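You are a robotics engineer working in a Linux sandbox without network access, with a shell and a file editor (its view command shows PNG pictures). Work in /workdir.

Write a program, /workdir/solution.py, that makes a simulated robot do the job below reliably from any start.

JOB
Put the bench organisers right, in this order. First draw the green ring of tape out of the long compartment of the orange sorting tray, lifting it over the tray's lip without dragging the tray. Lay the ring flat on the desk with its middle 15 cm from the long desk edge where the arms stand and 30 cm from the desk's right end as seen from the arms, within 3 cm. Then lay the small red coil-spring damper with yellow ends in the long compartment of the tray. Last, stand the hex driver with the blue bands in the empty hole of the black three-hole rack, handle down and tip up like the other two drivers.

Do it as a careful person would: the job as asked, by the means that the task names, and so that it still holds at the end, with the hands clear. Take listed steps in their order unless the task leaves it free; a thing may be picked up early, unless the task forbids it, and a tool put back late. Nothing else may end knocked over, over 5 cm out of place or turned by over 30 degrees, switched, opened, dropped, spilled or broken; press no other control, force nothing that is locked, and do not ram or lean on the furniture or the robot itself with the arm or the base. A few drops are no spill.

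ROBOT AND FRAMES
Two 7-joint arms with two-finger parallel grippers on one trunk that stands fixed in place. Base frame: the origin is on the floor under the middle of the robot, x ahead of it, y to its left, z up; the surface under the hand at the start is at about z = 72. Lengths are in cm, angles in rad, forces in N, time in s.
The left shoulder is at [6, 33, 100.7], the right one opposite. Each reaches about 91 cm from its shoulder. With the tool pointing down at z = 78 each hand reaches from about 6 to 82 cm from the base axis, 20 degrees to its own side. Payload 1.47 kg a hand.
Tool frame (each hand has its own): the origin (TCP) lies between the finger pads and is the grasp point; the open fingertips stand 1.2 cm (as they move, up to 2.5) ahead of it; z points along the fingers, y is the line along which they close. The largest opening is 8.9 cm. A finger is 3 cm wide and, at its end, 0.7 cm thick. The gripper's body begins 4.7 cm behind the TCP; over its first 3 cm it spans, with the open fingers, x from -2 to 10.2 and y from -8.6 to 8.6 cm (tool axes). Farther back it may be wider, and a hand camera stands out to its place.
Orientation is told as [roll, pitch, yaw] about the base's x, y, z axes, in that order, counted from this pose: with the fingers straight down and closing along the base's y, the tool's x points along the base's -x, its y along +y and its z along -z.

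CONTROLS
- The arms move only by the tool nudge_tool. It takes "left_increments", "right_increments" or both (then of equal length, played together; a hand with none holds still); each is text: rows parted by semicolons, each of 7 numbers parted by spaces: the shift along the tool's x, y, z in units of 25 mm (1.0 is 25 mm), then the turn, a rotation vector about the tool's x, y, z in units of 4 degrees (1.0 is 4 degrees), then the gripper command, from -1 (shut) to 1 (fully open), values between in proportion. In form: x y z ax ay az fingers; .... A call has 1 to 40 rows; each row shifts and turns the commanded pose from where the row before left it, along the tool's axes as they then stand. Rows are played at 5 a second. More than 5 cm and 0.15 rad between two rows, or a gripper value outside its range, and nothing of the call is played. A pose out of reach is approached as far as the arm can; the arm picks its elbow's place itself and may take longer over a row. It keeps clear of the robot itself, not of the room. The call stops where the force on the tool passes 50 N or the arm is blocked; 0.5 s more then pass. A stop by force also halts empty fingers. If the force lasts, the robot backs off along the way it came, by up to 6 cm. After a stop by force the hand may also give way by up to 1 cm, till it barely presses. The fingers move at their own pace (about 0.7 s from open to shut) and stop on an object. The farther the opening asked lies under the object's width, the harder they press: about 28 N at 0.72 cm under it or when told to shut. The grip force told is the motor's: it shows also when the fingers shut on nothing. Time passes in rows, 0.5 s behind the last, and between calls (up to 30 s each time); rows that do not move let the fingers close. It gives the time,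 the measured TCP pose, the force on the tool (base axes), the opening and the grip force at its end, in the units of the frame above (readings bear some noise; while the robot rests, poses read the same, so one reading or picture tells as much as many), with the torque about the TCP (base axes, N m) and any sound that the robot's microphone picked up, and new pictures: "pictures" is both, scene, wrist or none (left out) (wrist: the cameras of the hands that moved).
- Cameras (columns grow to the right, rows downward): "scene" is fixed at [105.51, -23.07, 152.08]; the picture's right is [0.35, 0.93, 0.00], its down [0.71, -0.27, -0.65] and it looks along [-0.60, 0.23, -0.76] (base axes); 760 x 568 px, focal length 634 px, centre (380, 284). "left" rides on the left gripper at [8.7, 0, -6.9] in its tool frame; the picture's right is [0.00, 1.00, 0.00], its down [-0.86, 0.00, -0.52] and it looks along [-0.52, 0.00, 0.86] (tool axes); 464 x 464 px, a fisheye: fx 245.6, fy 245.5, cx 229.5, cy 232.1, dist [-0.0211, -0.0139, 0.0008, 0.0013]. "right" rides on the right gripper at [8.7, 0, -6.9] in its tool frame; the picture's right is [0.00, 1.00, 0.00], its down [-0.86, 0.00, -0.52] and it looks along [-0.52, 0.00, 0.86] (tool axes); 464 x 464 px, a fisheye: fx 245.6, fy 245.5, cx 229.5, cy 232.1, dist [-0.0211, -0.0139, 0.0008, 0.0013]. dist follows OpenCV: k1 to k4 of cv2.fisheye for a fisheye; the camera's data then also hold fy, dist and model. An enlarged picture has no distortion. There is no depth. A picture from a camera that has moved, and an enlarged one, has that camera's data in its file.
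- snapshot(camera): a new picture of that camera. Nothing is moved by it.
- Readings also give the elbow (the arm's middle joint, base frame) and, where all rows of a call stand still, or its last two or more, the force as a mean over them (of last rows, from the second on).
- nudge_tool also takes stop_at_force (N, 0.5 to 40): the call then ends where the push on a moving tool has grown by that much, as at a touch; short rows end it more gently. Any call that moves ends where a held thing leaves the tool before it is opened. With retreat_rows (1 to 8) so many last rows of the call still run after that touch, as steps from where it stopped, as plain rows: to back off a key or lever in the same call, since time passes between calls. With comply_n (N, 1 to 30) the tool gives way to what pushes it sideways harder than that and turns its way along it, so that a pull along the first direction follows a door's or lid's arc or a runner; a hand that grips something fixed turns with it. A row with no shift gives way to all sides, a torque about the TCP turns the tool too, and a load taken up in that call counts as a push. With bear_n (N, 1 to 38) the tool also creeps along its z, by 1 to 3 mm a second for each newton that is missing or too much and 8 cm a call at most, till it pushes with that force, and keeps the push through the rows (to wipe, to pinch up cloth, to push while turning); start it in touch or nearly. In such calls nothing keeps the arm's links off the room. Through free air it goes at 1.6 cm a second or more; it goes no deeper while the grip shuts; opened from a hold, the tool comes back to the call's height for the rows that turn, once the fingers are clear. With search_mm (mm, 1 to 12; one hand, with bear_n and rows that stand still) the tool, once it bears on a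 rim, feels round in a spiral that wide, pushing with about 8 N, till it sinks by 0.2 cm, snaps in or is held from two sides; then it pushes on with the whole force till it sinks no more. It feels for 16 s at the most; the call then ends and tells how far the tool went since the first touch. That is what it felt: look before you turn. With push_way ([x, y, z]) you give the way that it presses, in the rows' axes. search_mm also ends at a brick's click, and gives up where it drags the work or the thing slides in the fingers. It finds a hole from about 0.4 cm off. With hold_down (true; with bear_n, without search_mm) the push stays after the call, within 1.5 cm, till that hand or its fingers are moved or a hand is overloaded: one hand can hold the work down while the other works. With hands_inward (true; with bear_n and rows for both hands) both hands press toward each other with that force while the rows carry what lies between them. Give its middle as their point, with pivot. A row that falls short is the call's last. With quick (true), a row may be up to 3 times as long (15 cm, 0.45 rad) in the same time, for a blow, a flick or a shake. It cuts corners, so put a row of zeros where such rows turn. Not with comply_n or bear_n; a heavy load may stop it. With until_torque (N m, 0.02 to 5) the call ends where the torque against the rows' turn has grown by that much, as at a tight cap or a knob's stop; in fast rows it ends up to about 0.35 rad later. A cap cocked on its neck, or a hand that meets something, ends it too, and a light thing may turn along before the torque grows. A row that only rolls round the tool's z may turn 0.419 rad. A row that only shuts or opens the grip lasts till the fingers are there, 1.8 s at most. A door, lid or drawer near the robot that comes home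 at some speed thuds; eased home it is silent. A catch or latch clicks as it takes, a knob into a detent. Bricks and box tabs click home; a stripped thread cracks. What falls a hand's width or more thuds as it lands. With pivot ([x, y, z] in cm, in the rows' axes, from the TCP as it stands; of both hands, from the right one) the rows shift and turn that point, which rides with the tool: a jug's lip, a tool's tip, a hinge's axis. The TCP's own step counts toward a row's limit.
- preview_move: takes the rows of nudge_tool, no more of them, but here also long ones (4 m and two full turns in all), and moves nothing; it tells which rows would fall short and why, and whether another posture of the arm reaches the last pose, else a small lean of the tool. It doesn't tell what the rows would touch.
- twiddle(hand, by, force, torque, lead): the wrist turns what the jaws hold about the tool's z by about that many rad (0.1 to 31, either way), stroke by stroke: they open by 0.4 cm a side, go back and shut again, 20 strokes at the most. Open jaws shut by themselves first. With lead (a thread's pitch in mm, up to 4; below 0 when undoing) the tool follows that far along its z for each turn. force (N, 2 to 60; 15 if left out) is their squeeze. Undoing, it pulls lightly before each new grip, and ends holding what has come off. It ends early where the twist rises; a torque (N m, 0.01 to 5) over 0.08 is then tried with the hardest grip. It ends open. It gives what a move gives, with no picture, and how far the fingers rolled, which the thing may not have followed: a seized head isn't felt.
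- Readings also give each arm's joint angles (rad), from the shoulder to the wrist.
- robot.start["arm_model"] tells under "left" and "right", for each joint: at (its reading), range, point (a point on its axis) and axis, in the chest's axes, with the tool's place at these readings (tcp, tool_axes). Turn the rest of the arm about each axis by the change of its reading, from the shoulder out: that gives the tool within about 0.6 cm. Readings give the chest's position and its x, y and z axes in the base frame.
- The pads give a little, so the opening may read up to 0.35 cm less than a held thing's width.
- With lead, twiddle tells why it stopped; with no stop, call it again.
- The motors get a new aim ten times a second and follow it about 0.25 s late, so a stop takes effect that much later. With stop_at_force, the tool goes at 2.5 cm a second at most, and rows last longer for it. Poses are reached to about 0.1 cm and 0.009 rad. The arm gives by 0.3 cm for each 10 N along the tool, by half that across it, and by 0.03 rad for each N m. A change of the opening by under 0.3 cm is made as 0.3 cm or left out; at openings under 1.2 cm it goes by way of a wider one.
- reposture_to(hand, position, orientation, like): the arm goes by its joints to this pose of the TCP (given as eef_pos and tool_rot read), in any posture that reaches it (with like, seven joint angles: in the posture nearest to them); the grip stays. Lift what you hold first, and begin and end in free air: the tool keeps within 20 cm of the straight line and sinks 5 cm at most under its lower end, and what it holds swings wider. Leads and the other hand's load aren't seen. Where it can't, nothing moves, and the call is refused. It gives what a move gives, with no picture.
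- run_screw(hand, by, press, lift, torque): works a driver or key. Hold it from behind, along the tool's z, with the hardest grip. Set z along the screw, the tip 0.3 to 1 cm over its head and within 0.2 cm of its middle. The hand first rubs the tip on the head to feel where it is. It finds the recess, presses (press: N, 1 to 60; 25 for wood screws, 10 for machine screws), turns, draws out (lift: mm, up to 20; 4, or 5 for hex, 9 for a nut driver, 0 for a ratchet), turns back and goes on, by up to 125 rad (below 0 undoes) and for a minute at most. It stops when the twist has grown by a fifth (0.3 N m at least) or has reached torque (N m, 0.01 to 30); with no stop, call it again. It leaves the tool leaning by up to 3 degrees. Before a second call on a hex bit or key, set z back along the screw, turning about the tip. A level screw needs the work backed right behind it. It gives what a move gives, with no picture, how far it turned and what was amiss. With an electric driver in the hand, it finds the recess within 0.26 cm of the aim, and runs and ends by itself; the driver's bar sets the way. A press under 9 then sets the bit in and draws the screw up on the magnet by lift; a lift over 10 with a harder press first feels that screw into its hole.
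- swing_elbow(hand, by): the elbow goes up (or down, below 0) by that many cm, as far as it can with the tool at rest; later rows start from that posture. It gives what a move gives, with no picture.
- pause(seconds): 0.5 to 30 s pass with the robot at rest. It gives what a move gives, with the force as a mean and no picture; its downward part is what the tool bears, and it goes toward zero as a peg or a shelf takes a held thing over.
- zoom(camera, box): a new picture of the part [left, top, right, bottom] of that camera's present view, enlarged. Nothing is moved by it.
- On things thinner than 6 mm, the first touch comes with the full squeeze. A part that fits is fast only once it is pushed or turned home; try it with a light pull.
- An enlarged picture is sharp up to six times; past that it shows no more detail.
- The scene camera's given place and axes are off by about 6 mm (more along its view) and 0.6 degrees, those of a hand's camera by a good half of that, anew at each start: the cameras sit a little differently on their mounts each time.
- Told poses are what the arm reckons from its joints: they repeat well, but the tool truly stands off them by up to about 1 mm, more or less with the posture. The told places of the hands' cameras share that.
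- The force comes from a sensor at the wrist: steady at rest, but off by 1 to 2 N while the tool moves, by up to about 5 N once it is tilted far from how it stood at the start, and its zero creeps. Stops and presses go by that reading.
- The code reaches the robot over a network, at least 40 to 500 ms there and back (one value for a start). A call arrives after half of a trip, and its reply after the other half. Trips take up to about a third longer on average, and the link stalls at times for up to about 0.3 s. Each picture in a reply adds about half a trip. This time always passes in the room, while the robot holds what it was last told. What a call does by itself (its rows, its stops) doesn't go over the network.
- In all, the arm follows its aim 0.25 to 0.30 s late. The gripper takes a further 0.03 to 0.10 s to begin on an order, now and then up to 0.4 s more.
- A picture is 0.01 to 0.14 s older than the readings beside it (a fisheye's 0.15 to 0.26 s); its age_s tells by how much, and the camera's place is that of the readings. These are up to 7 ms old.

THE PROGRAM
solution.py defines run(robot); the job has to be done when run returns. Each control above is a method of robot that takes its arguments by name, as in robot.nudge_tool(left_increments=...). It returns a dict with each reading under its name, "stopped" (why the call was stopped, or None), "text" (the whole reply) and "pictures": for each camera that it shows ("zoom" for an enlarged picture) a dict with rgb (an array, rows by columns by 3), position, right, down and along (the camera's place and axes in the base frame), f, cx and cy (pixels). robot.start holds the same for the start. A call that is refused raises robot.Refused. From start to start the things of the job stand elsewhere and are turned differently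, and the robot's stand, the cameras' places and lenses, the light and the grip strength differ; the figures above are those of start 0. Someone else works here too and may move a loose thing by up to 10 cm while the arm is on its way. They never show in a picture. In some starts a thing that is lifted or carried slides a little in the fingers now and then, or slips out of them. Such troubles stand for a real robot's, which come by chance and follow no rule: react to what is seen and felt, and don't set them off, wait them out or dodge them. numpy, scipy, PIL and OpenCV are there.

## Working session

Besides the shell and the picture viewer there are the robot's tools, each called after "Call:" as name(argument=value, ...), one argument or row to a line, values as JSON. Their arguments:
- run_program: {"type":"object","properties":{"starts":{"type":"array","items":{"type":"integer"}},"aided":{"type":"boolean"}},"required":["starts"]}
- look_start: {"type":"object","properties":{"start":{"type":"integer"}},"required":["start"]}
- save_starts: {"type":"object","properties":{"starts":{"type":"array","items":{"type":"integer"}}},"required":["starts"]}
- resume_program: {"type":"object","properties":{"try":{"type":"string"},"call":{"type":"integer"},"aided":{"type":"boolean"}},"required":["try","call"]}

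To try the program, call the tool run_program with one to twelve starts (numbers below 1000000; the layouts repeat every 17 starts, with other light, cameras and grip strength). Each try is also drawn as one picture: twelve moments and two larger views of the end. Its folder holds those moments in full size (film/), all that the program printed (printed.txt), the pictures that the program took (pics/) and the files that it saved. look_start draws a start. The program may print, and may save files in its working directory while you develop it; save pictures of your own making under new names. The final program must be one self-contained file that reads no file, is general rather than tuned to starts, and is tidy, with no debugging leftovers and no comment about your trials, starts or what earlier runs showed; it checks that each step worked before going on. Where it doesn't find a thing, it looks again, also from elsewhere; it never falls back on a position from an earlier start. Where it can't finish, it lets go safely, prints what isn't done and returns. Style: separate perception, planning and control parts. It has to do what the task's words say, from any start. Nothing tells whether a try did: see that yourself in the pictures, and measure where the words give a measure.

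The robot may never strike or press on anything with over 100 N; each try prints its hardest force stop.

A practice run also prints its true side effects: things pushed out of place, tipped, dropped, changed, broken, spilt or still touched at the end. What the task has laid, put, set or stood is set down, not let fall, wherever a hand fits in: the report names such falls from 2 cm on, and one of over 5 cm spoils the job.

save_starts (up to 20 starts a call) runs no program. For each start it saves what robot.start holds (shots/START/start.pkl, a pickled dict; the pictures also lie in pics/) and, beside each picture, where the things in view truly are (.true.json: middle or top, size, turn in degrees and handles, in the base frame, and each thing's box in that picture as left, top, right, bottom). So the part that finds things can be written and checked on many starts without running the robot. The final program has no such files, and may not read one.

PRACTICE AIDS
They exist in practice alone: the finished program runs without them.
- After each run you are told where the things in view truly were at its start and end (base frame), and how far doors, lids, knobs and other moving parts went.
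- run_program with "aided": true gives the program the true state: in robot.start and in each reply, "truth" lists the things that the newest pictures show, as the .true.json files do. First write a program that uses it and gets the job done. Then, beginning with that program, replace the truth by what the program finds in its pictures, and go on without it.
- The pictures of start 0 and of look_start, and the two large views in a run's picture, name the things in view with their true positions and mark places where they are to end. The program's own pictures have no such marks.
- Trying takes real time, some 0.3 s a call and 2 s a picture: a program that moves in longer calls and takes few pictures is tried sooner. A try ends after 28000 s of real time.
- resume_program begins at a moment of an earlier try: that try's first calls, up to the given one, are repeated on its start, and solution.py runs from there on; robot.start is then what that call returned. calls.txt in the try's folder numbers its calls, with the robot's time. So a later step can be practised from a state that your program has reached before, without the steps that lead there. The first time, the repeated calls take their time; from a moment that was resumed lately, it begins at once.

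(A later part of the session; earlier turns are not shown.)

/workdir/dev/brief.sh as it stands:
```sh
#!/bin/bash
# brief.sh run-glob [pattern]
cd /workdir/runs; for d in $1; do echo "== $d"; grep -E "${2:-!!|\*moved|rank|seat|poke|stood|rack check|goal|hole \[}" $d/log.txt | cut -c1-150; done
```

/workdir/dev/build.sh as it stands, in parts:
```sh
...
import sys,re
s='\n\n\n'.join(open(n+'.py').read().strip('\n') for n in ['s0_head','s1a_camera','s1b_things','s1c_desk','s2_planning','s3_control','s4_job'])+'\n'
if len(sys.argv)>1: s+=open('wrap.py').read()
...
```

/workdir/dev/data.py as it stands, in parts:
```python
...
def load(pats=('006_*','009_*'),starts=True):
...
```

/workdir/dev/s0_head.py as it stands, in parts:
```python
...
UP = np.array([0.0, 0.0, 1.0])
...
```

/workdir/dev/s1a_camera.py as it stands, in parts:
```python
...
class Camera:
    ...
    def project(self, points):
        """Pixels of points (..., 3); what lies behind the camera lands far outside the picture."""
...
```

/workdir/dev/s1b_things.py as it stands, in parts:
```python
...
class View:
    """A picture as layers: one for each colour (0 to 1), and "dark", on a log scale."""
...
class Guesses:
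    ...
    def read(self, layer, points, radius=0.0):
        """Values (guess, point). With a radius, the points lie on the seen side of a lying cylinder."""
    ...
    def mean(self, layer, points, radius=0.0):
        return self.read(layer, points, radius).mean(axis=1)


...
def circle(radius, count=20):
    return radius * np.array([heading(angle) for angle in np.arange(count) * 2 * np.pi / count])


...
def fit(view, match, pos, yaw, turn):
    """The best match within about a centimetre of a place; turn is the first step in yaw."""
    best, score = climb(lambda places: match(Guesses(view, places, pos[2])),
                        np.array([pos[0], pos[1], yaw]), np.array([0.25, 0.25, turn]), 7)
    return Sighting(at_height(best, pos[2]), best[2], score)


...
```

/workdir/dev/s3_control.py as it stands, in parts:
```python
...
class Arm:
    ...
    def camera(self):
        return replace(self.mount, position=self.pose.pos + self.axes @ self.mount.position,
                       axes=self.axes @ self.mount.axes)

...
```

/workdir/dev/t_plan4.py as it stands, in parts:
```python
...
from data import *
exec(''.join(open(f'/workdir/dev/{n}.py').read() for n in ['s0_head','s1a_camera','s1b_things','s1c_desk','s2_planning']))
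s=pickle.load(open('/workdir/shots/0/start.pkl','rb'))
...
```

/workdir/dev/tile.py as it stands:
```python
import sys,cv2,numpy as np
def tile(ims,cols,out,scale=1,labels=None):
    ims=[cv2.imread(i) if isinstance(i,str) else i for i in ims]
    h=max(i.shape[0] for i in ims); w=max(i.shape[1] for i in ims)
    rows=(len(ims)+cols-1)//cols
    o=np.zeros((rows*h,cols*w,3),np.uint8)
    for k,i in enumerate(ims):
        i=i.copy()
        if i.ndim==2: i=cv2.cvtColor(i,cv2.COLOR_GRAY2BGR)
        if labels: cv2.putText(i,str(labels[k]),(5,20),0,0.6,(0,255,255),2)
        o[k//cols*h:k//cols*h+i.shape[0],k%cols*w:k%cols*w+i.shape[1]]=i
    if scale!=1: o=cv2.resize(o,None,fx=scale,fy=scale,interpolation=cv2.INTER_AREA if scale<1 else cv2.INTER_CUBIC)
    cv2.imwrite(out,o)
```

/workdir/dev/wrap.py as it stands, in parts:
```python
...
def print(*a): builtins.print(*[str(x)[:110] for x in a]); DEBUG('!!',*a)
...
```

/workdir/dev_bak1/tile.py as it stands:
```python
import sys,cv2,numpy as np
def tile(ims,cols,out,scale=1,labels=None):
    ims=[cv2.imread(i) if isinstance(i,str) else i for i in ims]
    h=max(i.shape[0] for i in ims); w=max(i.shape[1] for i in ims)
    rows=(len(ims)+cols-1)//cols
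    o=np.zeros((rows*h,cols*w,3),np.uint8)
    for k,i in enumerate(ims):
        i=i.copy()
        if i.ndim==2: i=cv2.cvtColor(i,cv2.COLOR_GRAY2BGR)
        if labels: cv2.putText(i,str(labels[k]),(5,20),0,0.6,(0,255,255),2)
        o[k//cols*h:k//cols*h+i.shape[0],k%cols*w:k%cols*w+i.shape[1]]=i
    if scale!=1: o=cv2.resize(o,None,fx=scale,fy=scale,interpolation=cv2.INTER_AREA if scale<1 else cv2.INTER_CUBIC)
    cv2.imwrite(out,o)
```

Call:
run_program(
  starts=[27,29,30,31,21,23],
  aided=true,
)

```text
start 27: the program ran to its end; ended at 227 s after 162 calls; force stops 0; side effects: none; picture: runs/012_start27/film.png
truly, at the start (base frame, cm): insulating tape middle [38.7, 0.0, 73.3], turned -90.0 degrees; desk front top [32.0, 28.0, 72.0], turned -90.0 degrees; spare damper middle [23.6, 32.3, 72.7], turned -74.0 degrees; sorting tray top [38.7, 0.0, 72.4], turned -90.0 degrees; blue banded hex driver middle [30.4, -32.0, 72.8], turned -90.0 degrees; left rack hole top [63.0, -38.8, 72.4], turned -90.0 degrees; bottle cap middle [62.5, -29.0, 82.7], turned -90.0 degrees; dusting brush middle [53.0, -30.0, 72.8], turned -82.0 degrees; cleaning toothbrush middle [48.5, -30.0, 72.8], turned -87.0 degrees; red banded hex driver middle [63.0, -42.0, 80.8], turned -90.0 degrees; shock oil bottle middle [62.5, -29.0, 77.6], turned -90.0 degrees; silver banded hex driver middle [63.0, -45.2, 80.8], turned -90.0 degrees; driver rack middle [63.0, -42.0, 74.5], turned -90.0 degrees; charger mode dial middle [64.2, 11.4, 77.0], turned to 35.0 degrees (shut -35.0, open 35.0); charger start button middle [64.2, 8.1, 76.2], slid to -0.0 (shut 0.0, open 0.2); cell checker middle [53.0, 1.0, 73.2], turned -98.0 degrees
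truly, at the end (base frame, cm): insulating tape middle [33.1, -19.7, 72.9], turned -90.0 degrees; desk front top [32.0, 28.0, 72.0], turned -90.0 degrees; spare damper middle [38.7, -0.3, 73.1], turned -91.0 degrees; sorting tray top [38.7, 0.0, 72.4], turned -90.0 degrees; blue banded hex driver middle [63.0, -38.9, 80.8], turned 44.0 degrees; left rack hole top [63.0, -38.8, 72.4], turned -90.0 degrees; large sealing ring middle [53.6, 56.3, 72.9], turned -90.0 degrees; motor mount middle [55.0, 63.1, 73.2], turned -110.0 degrees; socket spanner middle [57.1, 59.7, 73.2], turned -125.0 degrees; foam tape pad middle [55.5, 67.9, 73.2], turned -118.0 degrees; silver banded hex driver middle [63.0, -45.2, 80.8], turned -90.0 degrees; red banded hex driver middle [63.0, -42.0, 80.8], turned -90.0 degrees; spares bag film middle [61.0, 66.2, 73.8], its own corners [[50.2, 83.5, 73.0], [50.2, 48.9, 72.5], [71.9, 48.9, 72.5], [71.9, 83.5, 73.0]], 93% lying open; bag zip strip middle [61.1, 48.5, 72.5], turned -90.0 degrees; gear cover middle [55.8, 74.5, 73.3], turned -110.0 degrees; foam strip middle [59.1, 71.0, 73.3], turned -82.0 degrees
truly, parts that move: charger mode dial turns from -35 (shut) to 35 (open) degrees: 35 at the start, 35 to 35 on the way, 35 at the end; charger start button slides from 0 (shut) to 2 (open) mm: -0 at the start, -0 to -0 on the way, -0 at the end; kitchen scale tare button slides from 0 (shut) to 2 (open) mm: -0 at the start, -0 to -0 on the way, -0 at the end
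Setback: stopped in row 4 (right hand): the held thing left the tool
All three steps are done.

start 29: the program ran to its end; ended at 198 s after 113 calls; force stops 0; side effects: none; picture: runs/012_start29/film.png
truly, at the start (base frame, cm): insulating tape middle [38.7, 15.0, 73.3], turned -90.0 degrees; desk front top [32.0, 43.0, 72.0], turned -90.0 degrees; spare damper middle [23.7, 41.2, 72.7], turned -141.0 degrees; sorting tray top [38.7, 15.0, 72.4], turned -90.0 degrees; blue banded hex driver middle [30.4, -17.0, 72.8], turned -90.0 degrees; left rack hole top [63.0, -23.8, 72.4], turned -90.0 degrees; charger mode dial middle [64.2, 26.4, 77.0], turned to 35.0 degrees (shut -35.0, open 35.0); wheel nut middle [51.6, 37.6, 72.7], turned -70.0 degrees; wheel nut middle [53.4, 37.6, 72.7], turned -30.0 degrees; wheel nut middle [51.6, 39.3, 72.7], turned -90.0 degrees; parts dish middle [52.5, 38.4, 72.8], turned -90.0 degrees; wheel nut middle [53.4, 39.3, 72.7], turned -50.0 degrees; balance board middle [58.5, 32.5, 72.8], turned -90.0 degrees; charger start button middle [64.2, 23.1, 76.2], slid to -0.0 (shut 0.0, open 0.2); bottle cap middle [62.5, -14.0, 82.7], turned -90.0 degrees; balance board lead middle [61.4, 36.3, 72.4]
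truly, at the end (base frame, cm): insulating tape middle [32.8, -4.4, 72.9], turned -96.0 degrees; desk front top [32.0, 43.0, 72.0], turned -90.0 degrees; spare damper middle [39.2, 14.9, 73.1], turned -88.0 degrees; sorting tray top [38.7, 15.0, 72.4], turned -90.0 degrees; blue banded hex driver middle [62.8, -23.7, 80.8], turned 91.0 degrees; left rack hole top [63.0, -23.8, 72.4], turned -90.0 degrees; wheel nut middle [51.6, 39.3, 72.7], turned -90.0 degrees; wheel nut middle [51.6, 37.6, 72.7], turned -70.0 degrees; wheel nut middle [53.4, 39.3, 72.7], turned -50.0 degrees; parts dish middle [52.5, 38.4, 72.8], turned -90.0 degrees; large sealing ring middle [53.6, 71.3, 72.9], turned -90.0 degrees; wheel nut middle [53.4, 37.6, 72.7], turned -30.0 degrees; bag zip strip middle [61.1, 63.5, 72.5], turned -90.0 degrees; socket spanner middle [57.1, 74.7, 73.2], turned -125.0 degrees; motor mount middle [55.0, 78.1, 73.2], turned -110.0 degrees
truly, parts that move: charger mode dial turns from -35 (shut) to 35 (open) degrees: 35 at the start, 35 to 35 on the way, 35 at the end; charger start button slides from 0 (shut) to 2 (open) mm: -0 at the start, -0 to -0 on the way, -0 at the end; kitchen scale tare button slides from 0 (shut) to 2 (open) mm: -0 at the start, -0 to -0 on the way, -0 at the end
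All three steps are done.

start 30: the program ran to its end; ended at 214 s after 147 calls; force stops 0; side effects: none; picture: runs/012_start30/film.png
truly, at the start (base frame, cm): insulating tape middle [38.7, 5.0, 73.3], turned -90.0 degrees; desk front top [32.0, 33.0, 72.0], turned -90.0 degrees; spare damper middle [23.5, 21.6, 72.7], turned 67.0 degrees; sorting tray top [38.7, 5.0, 72.4], turned -90.0 degrees; blue banded hex driver middle [30.4, -27.0, 72.8], turned -90.0 degrees; left rack hole top [63.0, -33.8, 72.4], turned -90.0 degrees; silver banded hex driver middle [63.0, -40.2, 80.8], turned -90.0 degrees; red banded hex driver middle [63.0, -37.0, 80.8], turned -90.0 degrees; bottle cap middle [62.5, -24.0, 82.7], turned -90.0 degrees; driver rack middle [63.0, -37.0, 74.5], turned -90.0 degrees; cell checker middle [53.0, 6.0, 73.2], turned -98.0 degrees; sorting tray middle [35.0, 5.0, 73.1], turned -90.0 degrees; sponge middle [53.0, -6.0, 73.6]; dusting brush middle [53.0, -25.0, 72.8], turned -82.0 degrees; rod end middle [33.1, 8.5, 72.6], turned -100.0 degrees; ball bearing middle [33.0, 2.2, 72.6], turned -90.0 degrees
truly, at the end (base frame, cm): insulating tape middle [33.4, -15.2, 72.9], turned -90.0 degrees; desk front top [32.0, 33.0, 72.0], turned -90.0 degrees; spare damper middle [39.3, 5.1, 73.1], turned 90.0 degrees; sorting tray top [38.7, 5.0, 72.4], turned -90.0 degrees; blue banded hex driver middle [63.0, -33.9, 80.8], turned 88.0 degrees; left rack hole top [63.0, -33.8, 72.4], turned -90.0 degrees; large sealing ring middle [53.6, 61.3, 72.9], turned -90.0 degrees; small sealing ring middle [55.9, 61.6, 73.0], turned -89.0 degrees; motor mount middle [55.0, 68.1, 73.2], turned -110.0 degrees; socket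 spanner middle [57.1, 64.7, 73.2], turned -125.0 degrees; foam tape pad middle [55.5, 72.9, 73.2], turned -118.0 degrees; bag zip strip middle [61.1, 53.5, 72.5], turned -90.0 degrees; silver banded hex driver middle [63.0, -40.2, 80.8], turned -90.0 degrees; red banded hex driver middle [63.0, -37.0, 80.8], turned -90.0 degrees; spares bag film middle [61.0, 71.2, 73.8], its own corners [[50.2, 88.5, 73.0], [50.2, 53.9, 72.5], [71.9, 53.9, 72.5], [71.9, 88.5, 73.0]], 93% lying open
truly, parts that move: kitchen scale tare button slides from 0 (shut) to 2 (open) mm: -0 at the start, -0 to -0 on the way, -0 at the end; charger mode dial turns from -35 (shut) to 35 (open) degrees: 35 at the start, 35 to 35 on the way, 35 at the end; charger start button slides from 0 (shut) to 2 (open) mm: -0 at the start, -0 to -0 on the way, -0 at the end
All three steps are done.

start 31: the program ran to its end; ended at 229 s after 134 calls; force stops 0; side effects: none; picture: runs/012_start31/film.png
truly, at the start (base frame, cm): insulating tape middle [69.8, 15.1, 73.3], turned -135.0 degrees; desk front top [84.8, 39.6, 72.0], turned -135.0 degrees; spare damper middle [74.4, 43.2, 72.7], turned -59.0 degrees; sorting tray top [69.8, 15.1, 72.4], turned -135.0 degrees; blue banded hex driver middle [41.3, -1.7, 72.8], turned -135.0 degrees; left rack hole top [59.5, -29.5, 72.4], turned -135.0 degrees; bottle cap middle [66.1, -22.3, 82.7], turned -135.0 degrees; ball bearing middle [61.3, 17.5, 72.6], turned -135.0 degrees; ball bearing middle [62.2, 19.8, 72.6], turned -135.0 degrees; red banded hex driver middle [57.3, -31.8, 80.8], turned -135.0 degrees; silver banded hex driver middle [55.0, -34.1, 80.8], turned -135.0 degrees; cleaning toothbrush middle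 [55.5, -13.1, 72.8], turned -132.0 degrees; ball bearing middle [63.8, 17.1, 72.6], turned -135.0 degrees; dusting brush middle [58.7, -16.3, 72.8], turned -127.0 degrees; rod end middle [66.6, 24.0, 72.6], turned -115.0 degrees; rod end middle [66.9, 20.9, 72.6], turned -60.0 degrees
truly, at the end (base frame, cm): insulating tape middle [69.8, 15.1, 73.3], turned -135.0 degrees; desk front top [84.8, 39.6, 72.0], turned -135.0 degrees; spare damper middle [74.4, 43.2, 72.7], turned -59.0 degrees; sorting tray top [69.8, 15.1, 72.4], turned -135.0 degrees; blue banded hex driver middle [41.3, -1.7, 72.8], turned -135.0 degrees; left rack hole top [59.5, -29.5, 72.4], turned -135.0 degrees; silver banded hex driver middle [55.0, -34.1, 80.8], turned -135.0 degrees; red banded hex driver middle [57.3, -31.8, 80.8], turned -135.0 degrees
truly, parts that move: kitchen scale tare button slides from 0 (shut) to 2 (open) mm: -0 at the start, -0 to -0 on the way, -0 at the end
Setback: the green tape ring is not where it was seen
Setback: the green tape ring is not where it was seen
Setback: the green tape ring is not where it was seen
Setback: the green tape ring is not where it was seen
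Setback: the green tape ring is not where it was seen
Setback: the green tape ring is not where it was seen
Setback: the green tape ring is not where it was seen
Not done: lay the tape ring on the desk; lay the damper in the tray; stand the driver in the rack

start 21: the program ran to its end; ended at 422 s after 247 calls; force stops 0; side effects: none; picture: runs/012_start21/film.png
truly, at the start (base frame, cm): insulating tape middle [38.7, 10.0, 73.3], turned -90.0 degrees; desk front top [32.0, 38.0, 72.0], turned -90.0 degrees; spare damper middle [41.0, 36.1, 72.7], turned -95.0 degrees; sorting tray top [38.7, 10.0, 72.4], turned -90.0 degrees; blue banded hex driver middle [30.4, -22.0, 72.8], turned -90.0 degrees; left rack hole top [63.0, -28.8, 72.4], turned -90.0 degrees; bottle cap middle [62.5, -19.0, 82.7], turned -90.0 degrees; shock oil bottle middle [62.5, -19.0, 77.6], turned -90.0 degrees; red banded hex driver middle [63.0, -32.0, 80.8], turned -90.0 degrees; silver banded hex driver middle [63.0, -35.2, 80.8], turned -90.0 degrees; driver rack middle [63.0, -32.0, 74.5], turned -90.0 degrees; dusting brush middle [53.0, -20.0, 72.8], turned -82.0 degrees; kitchen scale tare button middle [68.4, -15.5, 73.9], slid to -0.0 (shut 0.0, open 0.2); cleaning toothbrush middle [48.5, -20.0, 72.8], turned -87.0 degrees; cell checker middle [53.0, 11.0, 73.2], turned -98.0 degrees; sorting tray middle [35.0, 10.0, 73.1], turned -90.0 degrees
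truly, at the end (base frame, cm): insulating tape middle [32.9, -10.5, 72.9], turned -95.0 degrees; desk front top [32.0, 38.0, 72.0], turned -90.0 degrees; spare damper middle [38.5, 9.9, 73.1], turned -90.0 degrees; sorting tray top [38.7, 10.0, 72.4], turned -90.0 degrees; blue banded hex driver middle [58.8, -27.0, 74.2], turned -81.0 degrees; left rack hole top [63.0, -28.8, 72.4], turned -90.0 degrees; wheel nut middle [51.6, 34.3, 72.7], turned -90.0 degrees; wheel nut middle [51.6, 32.6, 72.7], turned -70.0 degrees; wheel nut middle [53.4, 34.3, 72.7], turned -50.0 degrees; parts dish middle [52.5, 33.4, 72.8], turned -90.0 degrees; wheel nut middle [53.4, 32.6, 72.7], turned -30.0 degrees
truly, parts that move: kitchen scale tare button slides from 0 (shut) to 2 (open) mm: -0 at the start, -0 to -0 on the way, -0 at the end; charger start button slides from 0 (shut) to 2 (open) mm: -0 at the start, -0 to -0 on the way, -0 at the end; charger mode dial turns from -35 (shut) to 35 (open) degrees: 35 at the start, 35 to 35 on the way, 35 at the end
Setback: stopped in row 1 (right hand): the held thing left the tool
Setback: stopped in row 4 (right hand): the held thing left the tool
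Setback: stopped in row 1 (right hand): the held thing left the tool
Setback: stopped in row 10 (right hand): the held thing left the tool
Setback: stopped in row 21 (right hand): the held thing left the tool
Setback: the blue-banded driver is not where it was seen
Setback: the blue-banded driver is not where it was seen
Setback: the blue-banded driver is not where it was seen
Not done: stand the driver in the rack

start 23: the program ran to its end; ended at 223 s after 133 calls; force stops 0; side effects: none; picture: runs/012_start23/film.png
truly, at the start (base frame, cm): insulating tape middle [38.7, 10.0, 73.3], turned -90.0 degrees; desk front top [32.0, 38.0, 72.0], turned -90.0 degrees; spare damper middle [40.3, 25.9, 72.7], turned 19.0 degrees; sorting tray top [38.7, 10.0, 72.4], turned -90.0 degrees; blue banded hex driver middle [30.4, -22.0, 72.8], turned -90.0 degrees; left rack hole top [63.0, -28.8, 72.4], turned -90.0 degrees; bottle cap middle [62.5, -19.0, 82.7], turned -90.0 degrees; red banded hex driver middle [63.0, -32.0, 80.8], turned -90.0 degrees; silver banded hex driver middle [63.0, -35.2, 80.8], turned -90.0 degrees; driver rack middle [63.0, -32.0, 74.5], turned -90.0 degrees; shock oil bottle middle [62.5, -19.0, 77.6], turned -90.0 degrees; dusting brush middle [53.0, -20.0, 72.8], turned -82.0 degrees; cleaning toothbrush middle [48.5, -20.0, 72.8], turned -87.0 degrees; cell checker middle [53.0, 11.0, 73.2], turned -98.0 degrees; kitchen scale tare button middle [68.4, -15.5, 73.9], slid to -0.0 (shut 0.0, open 0.2); sorting tray middle [35.0, 10.0, 73.1], turned -90.0 degrees
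truly, at the end (base frame, cm): insulating tape middle [33.0, -9.4, 72.9], turned -90.0 degrees; desk front top [32.0, 38.0, 72.0], turned -90.0 degrees; spare damper middle [38.7, 10.1, 73.1], turned 90.0 degrees; sorting tray top [38.7, 10.0, 72.4], turned -90.0 degrees; blue banded hex driver middle [63.0, -28.8, 80.8], turned 90.0 degrees; left rack hole top [63.0, -28.8, 72.4], turned -90.0 degrees; large sealing ring middle [53.6, 66.3, 72.9], turned -90.0 degrees; socket spanner middle [57.1, 69.7, 73.2], turned -125.0 degrees; wheel nut middle [51.6, 34.3, 72.7], turned -90.0 degrees; motor mount middle [55.0, 73.1, 73.2], turned -110.0 degrees; bag zip strip middle [61.1, 58.5, 72.5], turned -90.0 degrees; wheel nut middle [51.6, 32.6, 72.7], turned -70.0 degrees; wheel nut middle [53.4, 34.3, 72.7], turned -50.0 degrees; parts dish middle [52.5, 33.4, 72.8], turned -90.0 degrees; wheel nut middle [53.4, 32.6, 72.7], turned -30.0 degrees; foam tape pad middle [55.5, 77.9, 73.2], turned -118.0 degrees
truly, parts that move: kitchen scale tare button slides from 0 (shut) to 2 (open) mm: -0 at the start, -0 to -0 on the way, -0 at the end; charger mode dial turns from -35 (shut) to 35 (open) degrees: 35 at the start, 35 to 35 on the way, 35 at the end; charger start button slides from 0 (shut) to 2 (open) mm: -0 at the start, -0 to -0 on the way, -0 at the end
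All three steps are done.
```

```bash
cd /workdir; dev/brief.sh "012_start21" '!!|\*moved|\*held|rank|seat|poke|stood|rack check|hole \[|spot .* blue'; grep -n "held thing" -B3 runs/012_start21/log.txt | grep -v '!!\|\*' | cut -c1-150; echo; grep -v '^rep\|^nud' runs/012_start31/log.txt | head -16 | cut -c1-150; grep '^rep\|^nud' runs/012_start31/log.txt | sed -n 5,16p | cut -c1-150
```

```text
== 012_start21
   spot 4 blue-banded driver 0.564 [ 30.21 -21.57] 178.6 err [-0.19  0.43]
   rank [(0.11, 'r', 0.0), (0.13, 'l', 0.0), (0.18, 'l', 0.0), (0.22, 'r', 0.0)] 0.843
   *held insulating tape [ 0.25 -0.06  1.56] -90.0 0 6.19 27.3
   *held insulating tape [0.29 0.09 4.92] -95.0 5 6.12 32.7
   *moved insulating tape [ 32.9 -10.2  73.3] -95.0 -> [ 32.9 -10.5  72.9] -95.0 0 lay_tape/lay/move 33.4
   !! Setback: stopped in row 1 (right hand): the held thing left the tool
   rank [(0.1, 'l', 0.0), (0.23, 'l', 0.0)] 0.587
   *held spare damper [0.54 0.04 1.86] -95.0 0 1.37 62.4
   *held spare damper [0.48 0.03 2.18] -90.0 1 1.37 74.5
   hole [ 63.02 -28.83  77.  ] 271.744 err [ 0.02 -0.03]
nud l [38.4 10.4 97. ] [ 0.7 -0.3 -0.1  2.3 -0.   1.1 -0.9] 2.36 94.1 stand_driver/drk/rank/rise/shift 
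   rank [(2.97, 'r', 0.0), (3.23, 'r', 0.6)] 2.258
   rank [(0.14, 'l', 0.0), (0.32, 'r', 0.0), (0.41, 'r', 0.0), (0.44, 'l', 0.0)] 0.703
   spot 23 blue-banded driver 0.864 [ 30.14 -21.64] 179.9 err [-0.26  0.36]
   spot 24 blue-banded driver 0.912 [ 30.1  -21.67] 180.1 err [-0.3   0.33]
   *held blue banded hex driver [0.31 0.01 1.81] -91.0 90 1.64 124.4
   !! Setback: stopped in row 4 (right hand): the held thing left the tool
   spot 25 blue-banded driver 0.403 [ 30.35 -22.48] 181.9 err [-0.15 -0.68]
   rank [(2.6, 'r', 0.0)] 2.035
   rank [(0.06, 'r', 0.0), (0.18, 'r', 0.0), (0.31, 'l', 0.0), (0.73, 'l', 0.0)] 0.646
   spot 26 blue-banded driver 0.896 [ 30.45 -22.26] 181.2 err [-0.05 -0.46]
   spot 27 blue-banded driver 0.886 [ 30.53 -22.25] 181.2 err [ 0.03 -0.45]
   *held blue banded hex driver [ 0.03 -0.04  1.88] -88.0 90 1.64 156.0
   spot 28 blue-banded driver 0.89 [ 35.35 -22.89] 182.3 err [-0.05 -0.49]
nud r [ 37.  -21.7  97. ] [ 1.7 -1.1 -1.   2.4 -0.9  1.6 -2. ] 2.32 170.6 stand_driver/drk/rank/rise/shift 
   rank [(3.01, 'r', 0.0), (3.43, 'r', 0.6), (4.04, 'r', 0.0)] 2.382
   spot 29 blue-banded driver 0.906 [ 35.31 -22.88] 182.4 err [-0.09 -0.48]
   spot 30 blue-banded driver 0.897 [ 35.39 -22.84] 182.4 err [-0.01 -0.44]
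   *held blue banded hex driver [ 1.14 -0.02  1.94] -87.0 90 1.64 190.8
   *moved blue banded hex driver [ 38.2 -23.4  78. ] -123.0 -> [ 38.4 -22.6  73.8] -138.0 83 stand_driver/insert_driver/carry/swing 197.5
   *moved blue banded hex driver [ 38.4 -22.6  73.8] -138.0 -> [ 38.5 -22.7  72.8] -138.0 90 stand_driver/insert_driver/carry/move 198.2
   !! Setback: stopped in row 1 (right hand): the held thing left the tool
   spot 33 blue-banded driver 0.482 [ 38.48 -23.27] 131.9 err [-0.02 -0.57]
   rank [(2.06, 'r', 0.0), (2.36, 'r', 0.0), (3.5, 'r', 0.6)] 2.142
   rank [(0.08, 'r', 0.0), (0.23, 'r', 0.0), (0.26, 'l', 0.0), (0.35, 'l', 0.0)] 0.654
   spot 34 blue-banded driver 0.925 [ 38.15 -23.05] 131.3 err [-0.35 -0.35]
   spot 35 blue-banded driver 0.962 [ 38.21 -23.08] 131.1 err [-0.29 -0.38]
   *held blue banded hex driver [ 0.07 -0.02  1.89] -139.0 90 1.64 229.3
   *moved blue banded hex driver [ 41.8 -27.   73.3] -138.0 -> [ 41.8 -27.   72.8] -138.0 90 stand_driver/make_handier/lay/let_go/set_fingers 239.5
   spot 36 blue-banded driver 0.94 [ 41.4  -27.39] 131.8 err [-0.4  -0.39]
nud r [ 41.8 -27.   97.1] [-1.6  0.9  2.1  2.3 -0.8  1.5 -1.4] 2.29 244.3 stand_driver/drk/rank/rise/shift 
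   rank [(2.07, 'r', 0.0), (2.31, 'r', 0.0), (3.27, 'r', 0.6)] 2.136
   spot 37 blue-banded driver 0.969 [ 41.43 -27.36] 131.9 err [-0.37 -0.36]
   spot 38 blue-banded driver 0.948 [ 41.44 -27.4 ] 131.5 err [-0.36 -0.4 ]
   *held blue banded hex driver [1.26 0.05 1.92] -138.0 90 1.64 263.7
   *moved blue banded hex driver [ 41.4 -27.2  76. ] -138.0 -> [ 45.3 -25.7  72.8] -178.0 90 stand_driver/insert_driver/carry/move 268.8
   !! Setback: stopped in row 10 (right hand): the held thing left the tool
   spot 41 blue-banded driver 0.515 [ 45.26 -26.24] 92.7 err [-0.04 -0.54]
   rank [(2.11, 'r', 0.0), (3.27, 'r', 0.0), (4.51, 'r', 0.6)] 1.951
   rank [(0.11, 'r', 0.0), (0.29, 'r', 0.0), (0.45, 'l', 0.0), (0.57, 'l', 0.0)] 0.729
   spot 42 blue-banded driver 0.824 [ 44.86 -25.88] 91.8 err [-0.44 -0.18]
   spot 43 blue-banded driver 0.894 [ 44.83 -25.88] 91.9 err [-0.47 -0.18]
   *held blue banded hex driver [0.16 0.01 1.76] -179.0 90 1.64 301.9
   spot 44 blue-banded driver 0.839 [ 44.5  -21.23] 92.0 err [-0.4  -0.23]
nud r [ 45.  -21.2  97. ] [-1.4  0.8  2.   2.2 -0.8  1.4 -0.7] 2.29 316.8 stand_driver/drk/rank/rise/shift 
   rank [(2.12, 'r', 0.0), (3.61, 'r', 0.0)] 1.694
   spot 45 blue-banded driver 0.93 [ 44.4 -21.1] 91.9 err [-0.5 -0.1]
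   spot 46 blue-banded driver 0.956 [ 44.37 -21.22] 91.0 err [-0.53 -0.22]
   *held blue banded hex driver [ 1.45 -0.01  1.86] -179.0 90 1.64 335.6
   *moved blue banded hex driver [ 44.4 -21.   76.1] -179.0 -> [ 58.8 -27.   74.2] -81.0 91 stand_driver/insert_driver/carry/move 342.9
   *moved cleaning toothbrush [ 48.5 -20.   72.8] -87.0 -> [ 47.2 -20.2  72.8] -97.0 3 stand_driver/insert_driver/carry/move 342.9
   !! Setback: stopped in row 21 (right hand): the held thing left the tool
   spot 49 blue-banded driver 0.477 [ 59.62 -27.92] 9.2 err [ 0.82 -0.92]
   rank [(1.39, 'r', 0.0), (2.41, 'r', 0.6)] 1.857
   *moved red banded hex driver [ 63.  -32.   80.8] -90.0 -> [ 63.  -32.3  80.8] -89.0 2 stand_driver/take/move 365.9
   spot 50 blue-banded driver 0.733 [ 56.64 -26.8 ] 9.4 err [-2.16  0.2 ]
   !! Setback: the blue-banded driver is not where it was seen
   *moved red banded hex driver [ 63.  -32.3  80.8] -89.0 -> [ 63.  -32.   80.8] -89.0 0 recover/rise/shift 369.7
   spot 51 blue-banded driver 0.564 [ 59.19 -27.61] 9.2 err [ 0.39 -0.61]
   rank [(1.35, 'r', 0.0), (2.42, 'r', 0.6)] 1.933
   spot 52 blue-banded driver 0.742 [ 56.71 -26.92] 9.0 err [-2.09  0.08]
   !! Setback: the blue-banded driver is not where it was seen
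   spot 53 blue-banded driver 0.532 [ 59.22 -27.59] 9.0 err [ 0.42 -0.59]
   rank [(1.32, 'r', 0.0), (2.37, 'r', 0.6)] 1.917
   spot 54 blue-banded driver 0.747 [ 56.69 -26.88] 9.2 err [-2.11  0.12]
   !! Setback: the blue-banded driver is not where it was seen
   !! Not done: stand the driver in the rack
22-nud r [39.   9.5 78.2] [-0.1  1.1  1.3  1.9 -1.2  1.2 -1.5] 6.19 28.9 lay_tape/lift/move 
23-nud r [ 33.2 -10.3  78.2] [-0.9  1.   1.5  2.6 -1.2  1.1 -1.6] 6.12 32.7 lay_tape/carry_to/carry/move 
25:nud r [ 33.3 -10.4  78.2] [-0.9  1.   1.5  2.6 -1.2  1.1 -1.6] 5.0 33.4 lay_tape/lay/move stopped in row 1 (right hand): the held thing left the to
--
85-nud r [ 30.1 -21.7  74.6] [ 1.7 -0.7 -1.6  2.9 -1.3  0.8  1.3] 3.76 123.2 stand_driver/make_handier/take/feel 
86-nud r [ 30.1 -21.7  74.6] [ 1.7 -0.7 -1.6  2.8 -1.3  0.8  1.3] 1.64 124.4 stand_driver/make_handier/take/set_fingers 
88:nud r [ 30.1 -21.7  78.2] [ 1.6 -0.8 -1.4  2.9 -1.1  0.9  1.2] 0.0 126.0 stand_driver/make_handier/lift/move stopped in row 4 (right hand): the hel
--
133-rep r [ 39.2 -24.   79.9] [-2.  -0.8  1.8  2.2 -2.2 -1.  -0.1] 1.64 196.2 stand_driver/insert_driver/carry/swing 
134-rep r [ 40.3 -24.5  80.4] [-2.2 -0.7  2.   2.1 -2.2 -1.1  0.1] 1.24 197.5 stand_driver/insert_driver/carry/swing 
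136:nud r [ 40.4 -24.6  80.4] [-2.2 -0.7  2.   2.1 -2.2 -1.1  0.1] 0.0 198.2 stand_driver/insert_driver/carry/move stopped in row 1 (right hand): the 
--
179-nud r [ 42.  -27.9  75. ] [-1.9 -0.8  1.9  2.3 -2.1 -0.6  0.1] 1.64 263.7 stand_driver/take/set_fingers 
181-nud r [ 41.8 -27.8  78.2] [-1.8 -0.8  1.8  2.3 -2.2 -0.7  0.2] 1.64 266.0 stand_driver/insert_driver/lift/move 
182:nud r [ 45.8 -28.4  81.4] [-2.4 -0.8  2.   2.1 -1.9 -1.2  0.6] 0.0 268.8 stand_driver/insert_driver/carry/move stopped in row 10 (right hand): the
--
225-nud r [ 44.4 -21.9  75. ] [-2.  -1.   2.   1.9 -2.3 -0.9  1.3] 1.64 335.6 stand_driver/take/set_fingers 
227-nud r [ 44.4 -21.9  78.2] [-1.9 -1.   2.   1.9 -2.4 -1.   1.3] 1.64 338.0 stand_driver/insert_driver/lift/move 
228:nud r [ 50.1 -27.4  84.3] [-2.4 -0.5  2.2  2.7 -0.8 -1.1  0.4] 0.0 342.9 stand_driver/insert_driver/carry/move stopped in row 21 (right hand): the

   spot 3 green tape ring 0.364 [70.16 14.86] 245.9 err [ 0.36 -0.24]
   spot 3 orange tray 0.606 [67.41 17.74] -44.2 err [0.26 0.06]
   spot 4 red damper 0.752 [74.38 43.17] 121.8 err [-0.02 -0.03]
   spot 4 blue-banded driver 0.433 [41.66 -2.19] 135.8 err [ 0.36 -0.49]
   spot 5 rack's empty hole 0.665 [ 60.35 -30.37] 216.3 err [ 0.85 -0.87]
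   goal [51.07  4.96 72.  ] err [-0.49  0.    0.  ]
   rank [(0.15, 'l', 0.0), (0.28, 'l', 0.0)] 0.681
   spot 7 green tape ring 0.5 [69.38 15.39] 245.9 err [-0.42  0.29]
   spot 9 green tape ring NONE
   !! Setback: the green tape ring is not where it was seen
   spot 10 green tape ring 0.616 [70.   14.86] 245.9 err [ 0.2  -0.24]
   spot 11 orange tray 0.58 [67.75 17.39] -44.6 err [ 0.59 -0.31]
   rank [(0.14, 'l', 0.0), (0.37, 'l', 0.0)] 0.713
   spot 12 green tape ring 0.483 [69.37 15.4 ] 245.9 err [-0.43  0.3 ]
   spot 14 green tape ring NONE
   !! Setback: the green tape ring is not where it was seen
rep l [65.7 16.2 97. ] [ 0.8  0.7 -0.8  1.3  0.5  1.4 -0.8] 8.89 16.0 lay_tape/take/swing 
nud l [70.2 14.8 83.9] [ 0.7  0.9 -0.7  1.2  0.6  1.2 -0.8] 8.89 18.4 lay_tape/take/move 
nud l [69.4 15.4 77.5] [ 0.7  1.  -0.7  1.3  0.6  1.1 -0.8] 8.02 21.0 lay_tape/take/move 
nud l [69.3 15.4 84. ] [ 0.7  0.9 -0.7  1.3  0.6  1.2 -0.8] 8.02 24.3 recover/rise/shift 
nud l [65.8 16.4 97. ] [ 0.8  0.7 -0.8  1.3  0.5  1.4 -0.8] 8.02 26.7 recover/rise/shift 
nud l [65.8 16.4 97. ] [ 0.8  0.7 -0.8  1.3  0.5  1.4 -0.8] 8.89 28.1 recover/set_fingers 
nud r [ 32.  -55.  103.6] [ 0.5 -0.9 -0.9  2.2 -0.6  1.6 -2.4] 8.89 29.4 recover/set_fingers 
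rep l [64.2 12.6 97.4] [ 0.4  0.7 -0.1  1.   0.1  1.6 -1.7] 8.89 31.8 tape_is_laid/locate/views/travel/swing 
rep l [ 65.8  16.4 109. ] [ 0.   0.7  0.6  0.8 -0.4  1.7 -2.7] 8.89 34.1 tape_is_laid/locate/views/travel/swing 
rep l [ 66.2  18.  109. ] [-0.1  0.7  0.7  0.8 -0.5  1.8 -2.7] 8.89 36.4 lay_tape/locate/views/travel/swing 
rep l [ 66.4  16.3 105.3] [-0.1  0.7  0.6  1.  -0.4  1.6 -1.9] 8.89 40.5 lay_tape/take/swing 
rep l [ 66.2  15.7 101.2] [-0.   0.6  0.5  1.1 -0.3  1.5 -1.2] 8.89 42.6 lay_tape/take/swing 
```

```bash
cd /workdir; dev/brief.sh "012_start27 012_start29 012_start30 012_start23" '!!|\*moved|\*held|rank|seat|poke|stood|rack check|hole \[|goal'
```

```text
== 012_start27
   goal [ 33.23 -19.66  72.  ] err [0.23 0.34 0.  ]
   rank [(0.06, 'l', 0.0), (0.19, 'l', 0.0), (0.2, 'r', 0.0), (0.21, 'r', 0.0)] 1.031
   *held insulating tape [ 0.25 -0.01  1.7 ] -90.0 0 6.19 21.5
   rank [(1.81, 'l', 0.9), (2.09, 'l', 0.9)] 2.683
   *held spare damper [ 0.23 -0.01  2.54] -75.0 0 1.39 55.0
   hole [ 62.96 -38.81  77.  ] 269.009 err [-0.04 -0.01]
   rank [(2.06, 'r', 0.0), (2.63, 'r', 0.6)] 1.181
   rank [(0.27, 'r', 0.0), (0.53, 'r', 0.0)] 0.65
   *held blue banded hex driver [ 0.1  -0.05  1.8 ] -91.0 90 1.63 116.9
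   *moved blue banded hex driver [ 30.5 -31.5  72.8] -91.0 -> [ 30.5 -32.6  72.8] -88.0 90 stand_driver/make_handier/lift/move 118.2
   !! Setback: stopped in row 4 (right hand): the held thing left the tool
   rank [(2.47, 'r', 0.0), (2.96, 'r', 0.6)] 1.372
   rank [(0.26, 'r', 0.0), (0.34, 'r', 0.0)] 0.589
nud r [ 39.  -33.3  97. ] [ 1.4 -1.1 -1.   2.4 -0.9  1.6  0.7] 2.31 161.5 stand_driver/drk/rank/rise/shift 
   rank [(0.85, 'r', 0.0), (1.63, 'r', 0.6), (2.82, 'r', 0.0)] 1.342
   *held blue banded hex driver [0.61 0.02 2.09] -87.0 90 1.63 178.9
   rack check 0.571 [-0.59  0.66  0.  ]
   seat [ 1.21  1.94 -0.25] [ 1.16  2.08 -0.24] 0.967
   *held blue banded hex driver [0.37 0.06 2.17] 44.0 1 1.63 191.7
   seat [ 1.21  1.94 -0.25] [ 0.95  2.11 -0.24] 0.967
   poke 0.0 0.0 [ 0.05 -0.08  0.58]
   stood 0.911
   !! All three steps are done.
== 012_start29
   goal [33.08 -4.48 72.  ] err [0.08 0.52 0.  ]
   rank [(0.11, 'r', 0.0), (0.18, 'l', 0.0), (0.21, 'r', 0.0), (0.28, 'l', 0.0)] 0.888
   *held insulating tape [ 0.29 -0.07  1.42] -90.0 0 6.21 26.7
   rank [(0.88, 'l', 0.4), (1.6, 'l', 0.4), (1.88, 'l', 0.0)] 1.658
   *held spare damper [ 0.11 -0.05  2.3 ] -140.0 0 1.34 71.4
   *held spare damper [ 0.17 -0.06  2.59] -107.0 4 1.34 76.6
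   hole [ 62.99 -23.65  77.  ] 270.672 err [-0.01  0.15]
nud l [39.3 15.4 97. ] [-0.8 -0.8  1.   2.4  0.9  1.4  1.3] 2.37 107.7 stand_driver/drk/rank/rise/shift 
   rank [(0.43, 'l', 0.0), (1.46, 'r', 0.0), (2.24, 'r', 0.0)] 0.925
   *held blue banded hex driver [ 1.09 -0.05  1.99] -89.0 90 1.63 135.8
   rack check 0.573 [-0.38 -0.41  0.  ]
   seat [ 1.11  1.98 -0.26] [ 1.13  1.91 -0.31] 0.973
   *held blue banded hex driver [0.86 0.1  2.02] 91.0 1 1.63 157.5
   seat [ 1.11  1.98 -0.26] [ 0.96  1.97 -0.32] 0.873
   poke 0.0 0.0 [-0.02 -0.08  0.12]
   stood 0.952
   !! All three steps are done.
== 012_start30
   goal [ 33.38 -15.18  72.  ] err [ 0.38 -0.18  0.  ]
   rank [(0.07, 'l', 0.0), (0.18, 'l', 0.0), (0.21, 'r', 0.0), (0.33, 'r', 0.0)] 0.96
   *held insulating tape [0.02 0.04 1.57] -90.0 0 6.2 32.4
   rank [(1.16, 'l', 0.9), (1.18, 'l', 0.0), (1.27, 'l', 0.4), (1.31, 'l', 0.9), (1.36, 'l', 0.4), (1.44, 'l', 0.9), (1.45, 'l', 0.0), (1.51, 'l', 0.9
   *held spare damper [ 0.08 -0.08  2.69] 66.0 1 1.4 75.0
   hole [ 62.92 -33.82  77.  ] 270.413 err [-0.08 -0.02]
   rank [(3.08, 'r', 0.6)] 1.508
   rank [(0.38, 'r', 0.0), (0.46, 'l', 0.0), (0.5, 'r', 0.0), (1.75, 'l', 0.0)] 0.562
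   *held blue banded hex driver [ 0.17 -0.01  1.88] -90.0 90 1.65 138.7
nud r [ 38.3 -25.7  97. ] [ 1.4 -0.9 -0.9  2.4 -0.7  1.4  0.9] 2.33 152.2 stand_driver/drk/rank/rise/shift 
   rank [(1.3, 'r', 0.0), (2.11, 'r', 0.6)] 1.838
   *held blue banded hex driver [0.92 0.02 1.95] -89.0 90 1.65 170.2
   rack check 0.593 [0.24 0.28 0.  ]
   seat [ 1.19  1.88 -0.26] [ 1.17  1.88 -0.25] 0.977
   seat [ 1.19  1.88 -0.26] [ 1.19  1.86 -0.26] 0.984
   poke 0.0 0.0 [ 0.06 -0.02  0.25]
   stood 0.934
   !! All three steps are done.
== 012_start23
   goal [32.9  -9.31 72.  ] err [-0.1   0.69  0.  ]
   rank [(0.11, 'l', 0.0), (0.13, 'r', 0.0), (0.18, 'l', 0.0), (0.24, 'r', 0.0)] 0.812
   *held insulating tape [-0.1   0.04  1.59] -90.0 0 6.2 26.2
   rank [(0.18, 'l', 0.0), (0.23, 'l', 0.0), (0.31, 'r', 0.0)] 0.857
   *held spare damper [-0.46 -0.01  1.94] 18.0 0 1.36 59.6
   hole [ 62.91 -28.76  77.  ] 269.782 err [-0.09  0.04]
nud l [38.6  9.8 97.1] [ 2.  -0.7 -1.2  2.2 -0.7  1.4 -0.4] 2.37 90.2 stand_driver/drk/rank/rise/shift 
   rank [(1.68, 'l', 0.0), (2.18, 'l', 0.6), (2.88, 'r', 0.0), (3.24, 'r', 0.6)] 2.052
   rank [(0.23, 'l', 0.0), (0.33, 'r', 0.0), (0.42, 'r', 0.0), (0.76, 'l', 0.0)] 0.601
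   *held blue banded hex driver [ 0.15 -0.04  1.83] -89.0 90 1.6 122.4
nud r [ 37.  -21.5  96.9] [ 1.6 -0.9 -0.9  2.4 -0.7  1.4  1. ] 2.27 136.6 stand_driver/drk/rank/rise/shift 
   rank [(0.71, 'l', 0.0), (1.45, 'l', 0.6), (2.49, 'r', 0.0), (3.26, 'r', 0.6), (3.39, 'r', 0.0)] 2.081
   *held blue banded hex driver [ 0.86 -0.01  2.01] -92.0 90 1.64 162.7
   rack check 0.603 [-0.61 -0.04  0.  ]
   seat [ 1.23  1.91 -0.26] [ 1.23  1.91 -0.26] 0.982
   seat [ 1.23  1.91 -0.26] [ 1.23  1.91 -0.26] 0.974
   poke 0.0 0.0 [ 0.08 -0.03  0.37]
   stood 0.911
   !! All three steps are done.
```

```bash
cd /workdir; cat > dev/show.py <<'E'
import sys,pickle; sys.path.insert(0,'/workdir/dev')
from tile import tile
ims=[];lab=[]
for a in sys.argv[2:]:
    r,ks=a.split(':'); S=pickle.load(open('/workdir/runs/'+r.replace('.','_start')+'/shots.pkl','rb'))
    for k in ks.split(','): ims.append(S[int(k)]['pic']['rgb']); lab.append(f'{r}:{k}')
tile(ims,int(sys.argv[1]),'/workdir/view/a.jpg',min(1,1400/464/int(sys.argv[1])),lab)
E
python3 dev/show.py 3 012.31:3,7,8,9 012.21:49,50
```

```text
(no output)
```

View /workdir/view/a.jpg

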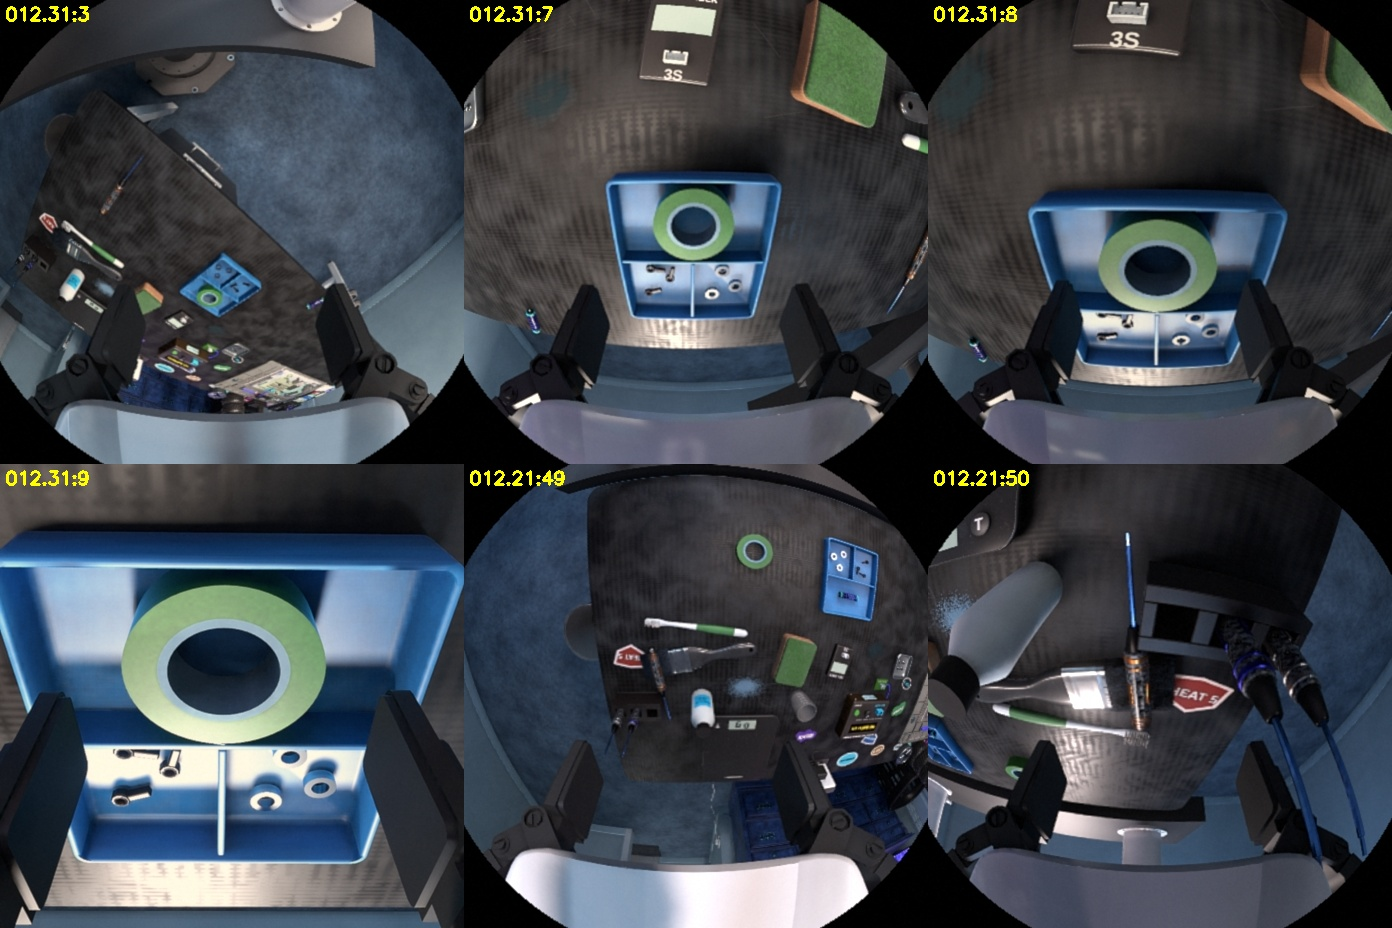

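```bash
cd /workdir; sed -i "s/ims.append(S\[int(k)\]\['pic'\]\['rgb'\])/ims.append(S[int(k)]['pic']['rgb'][...,::-1].copy())/" dev/show.py; cat > dev/lib.py <<'E'
import sys,time; sys.path.insert(0,'/workdir/dev')
from data import *
def DEBUG(*a): print(*a)
exec(''.join(open(f'/workdir/dev/{n}.py').read()+'\n' for n in ['s0_head','s1a_camera','s1b_things','s1c_desk','s2_planning','s3_control','s4_job']))
np.set_printoptions(precision=2,suppress=True,linewidth=200)
def shots(r): return pickle.load(open('/workdir/runs/'+r.replace('.','_start')+'/shots.pkl','rb'))
E
cd dev; python3 - <<'E'
from lib import *
for r,ks in (('012.31',(3,7,8,9,10)),('012.21',(8,9,10)),('012.23',(7,8,9))):
  S=shots(r)
  for k in ks:
    p=S[k]['pic']; v=View(p); c=np.array(S[k]['truth']['insulating tape']['centre'])+UP*.95
    s=fit(v,match_tape,c,0,0)
    px=v.camera.project(s.pos+circle(2.55,8)).astype(int)
    if px.min()<0 or px.max()>463: continue
    rgb=p['rgb'][px[:,1],px[:,0]].astype(np.float32)
    im=cv2.GaussianBlur(p['rgb'].astype(np.float32),(0,0),.7); top=im.max(2); g=im[(top-im.min(2)<.3*top)&(top>20)&(top<220)]; wb=np.median(g/g.mean(1,keepdims=True),axis=0)
    print(r,k,round(s.score,2),'rgb',rgb.mean(0),'wb',wb,'hsv',cv2.cvtColor((rgb/wb)[None].astype(np.float32),cv2.COLOR_RGB2HSV)[0].mean(0),'green',v.layers['green'][px[:,1],px[:,0]])
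E
```

```text
012.31 3 0.36 rgb [ 99.75 152.5   97.88] wb [1.07 0.99 0.94] hsv [130.91   0.4  154.22] green [0.39 0.52 0.86 0.92 0.86 0.82 0.83 0.67]
012.31 7 0.51 rgb [108.62 162.75 122.12] wb [0.99 0.98 1.02] hsv [130.27   0.34 165.48] green [0.7  0.69 0.52 0.51 0.53 0.66 0.68 0.68]
012.31 8 0.3 rgb [112.75 149.   125.88] wb [0.98 0.98 1.03] hsv [133.63   0.25 151.54] green [0.49 0.36 0.24 0.22 0.3  0.48 0.53 0.5 ]
012.31 9 0.28 rgb [151.   194.   169.25] wb [1.02 0.99 0.97] hsv [153.54   0.25 196.52] green [0.52 0.24 0.05 0.   0.29 0.5  0.51 0.52]
012.31 10 0.62 rgb [ 67.25 119.38  75.12] wb [0.99 0.99 1.03] hsv [125.6    0.44 120.94] green [0.72 0.74 0.82 0.81 0.8  0.83 0.85 0.78]
012.21 8 0.58 rgb [ 78.5  123.    74.25] wb [1.04 0.96 1.  ] hsv [118.71   0.43 127.48] green [0.78 0.55 0.78 0.79 0.86 0.84 0.86 0.84]
012.21 10 0.88 rgb [ 67.12 122.88  70.38] wb [1.03 0.97 1.  ] hsv [124.96   0.49 127.29] green [0.93 0.98 1.   0.93 0.95 0.93 1.   0.97]
012.23 8 0.5 rgb [ 82.62 115.5   67.25] wb [1.09 0.96 0.94] hsv [114.15   0.41 119.77] green [0.76 0.37 0.46 0.73 0.79 0.83 0.85 0.8 ]
```

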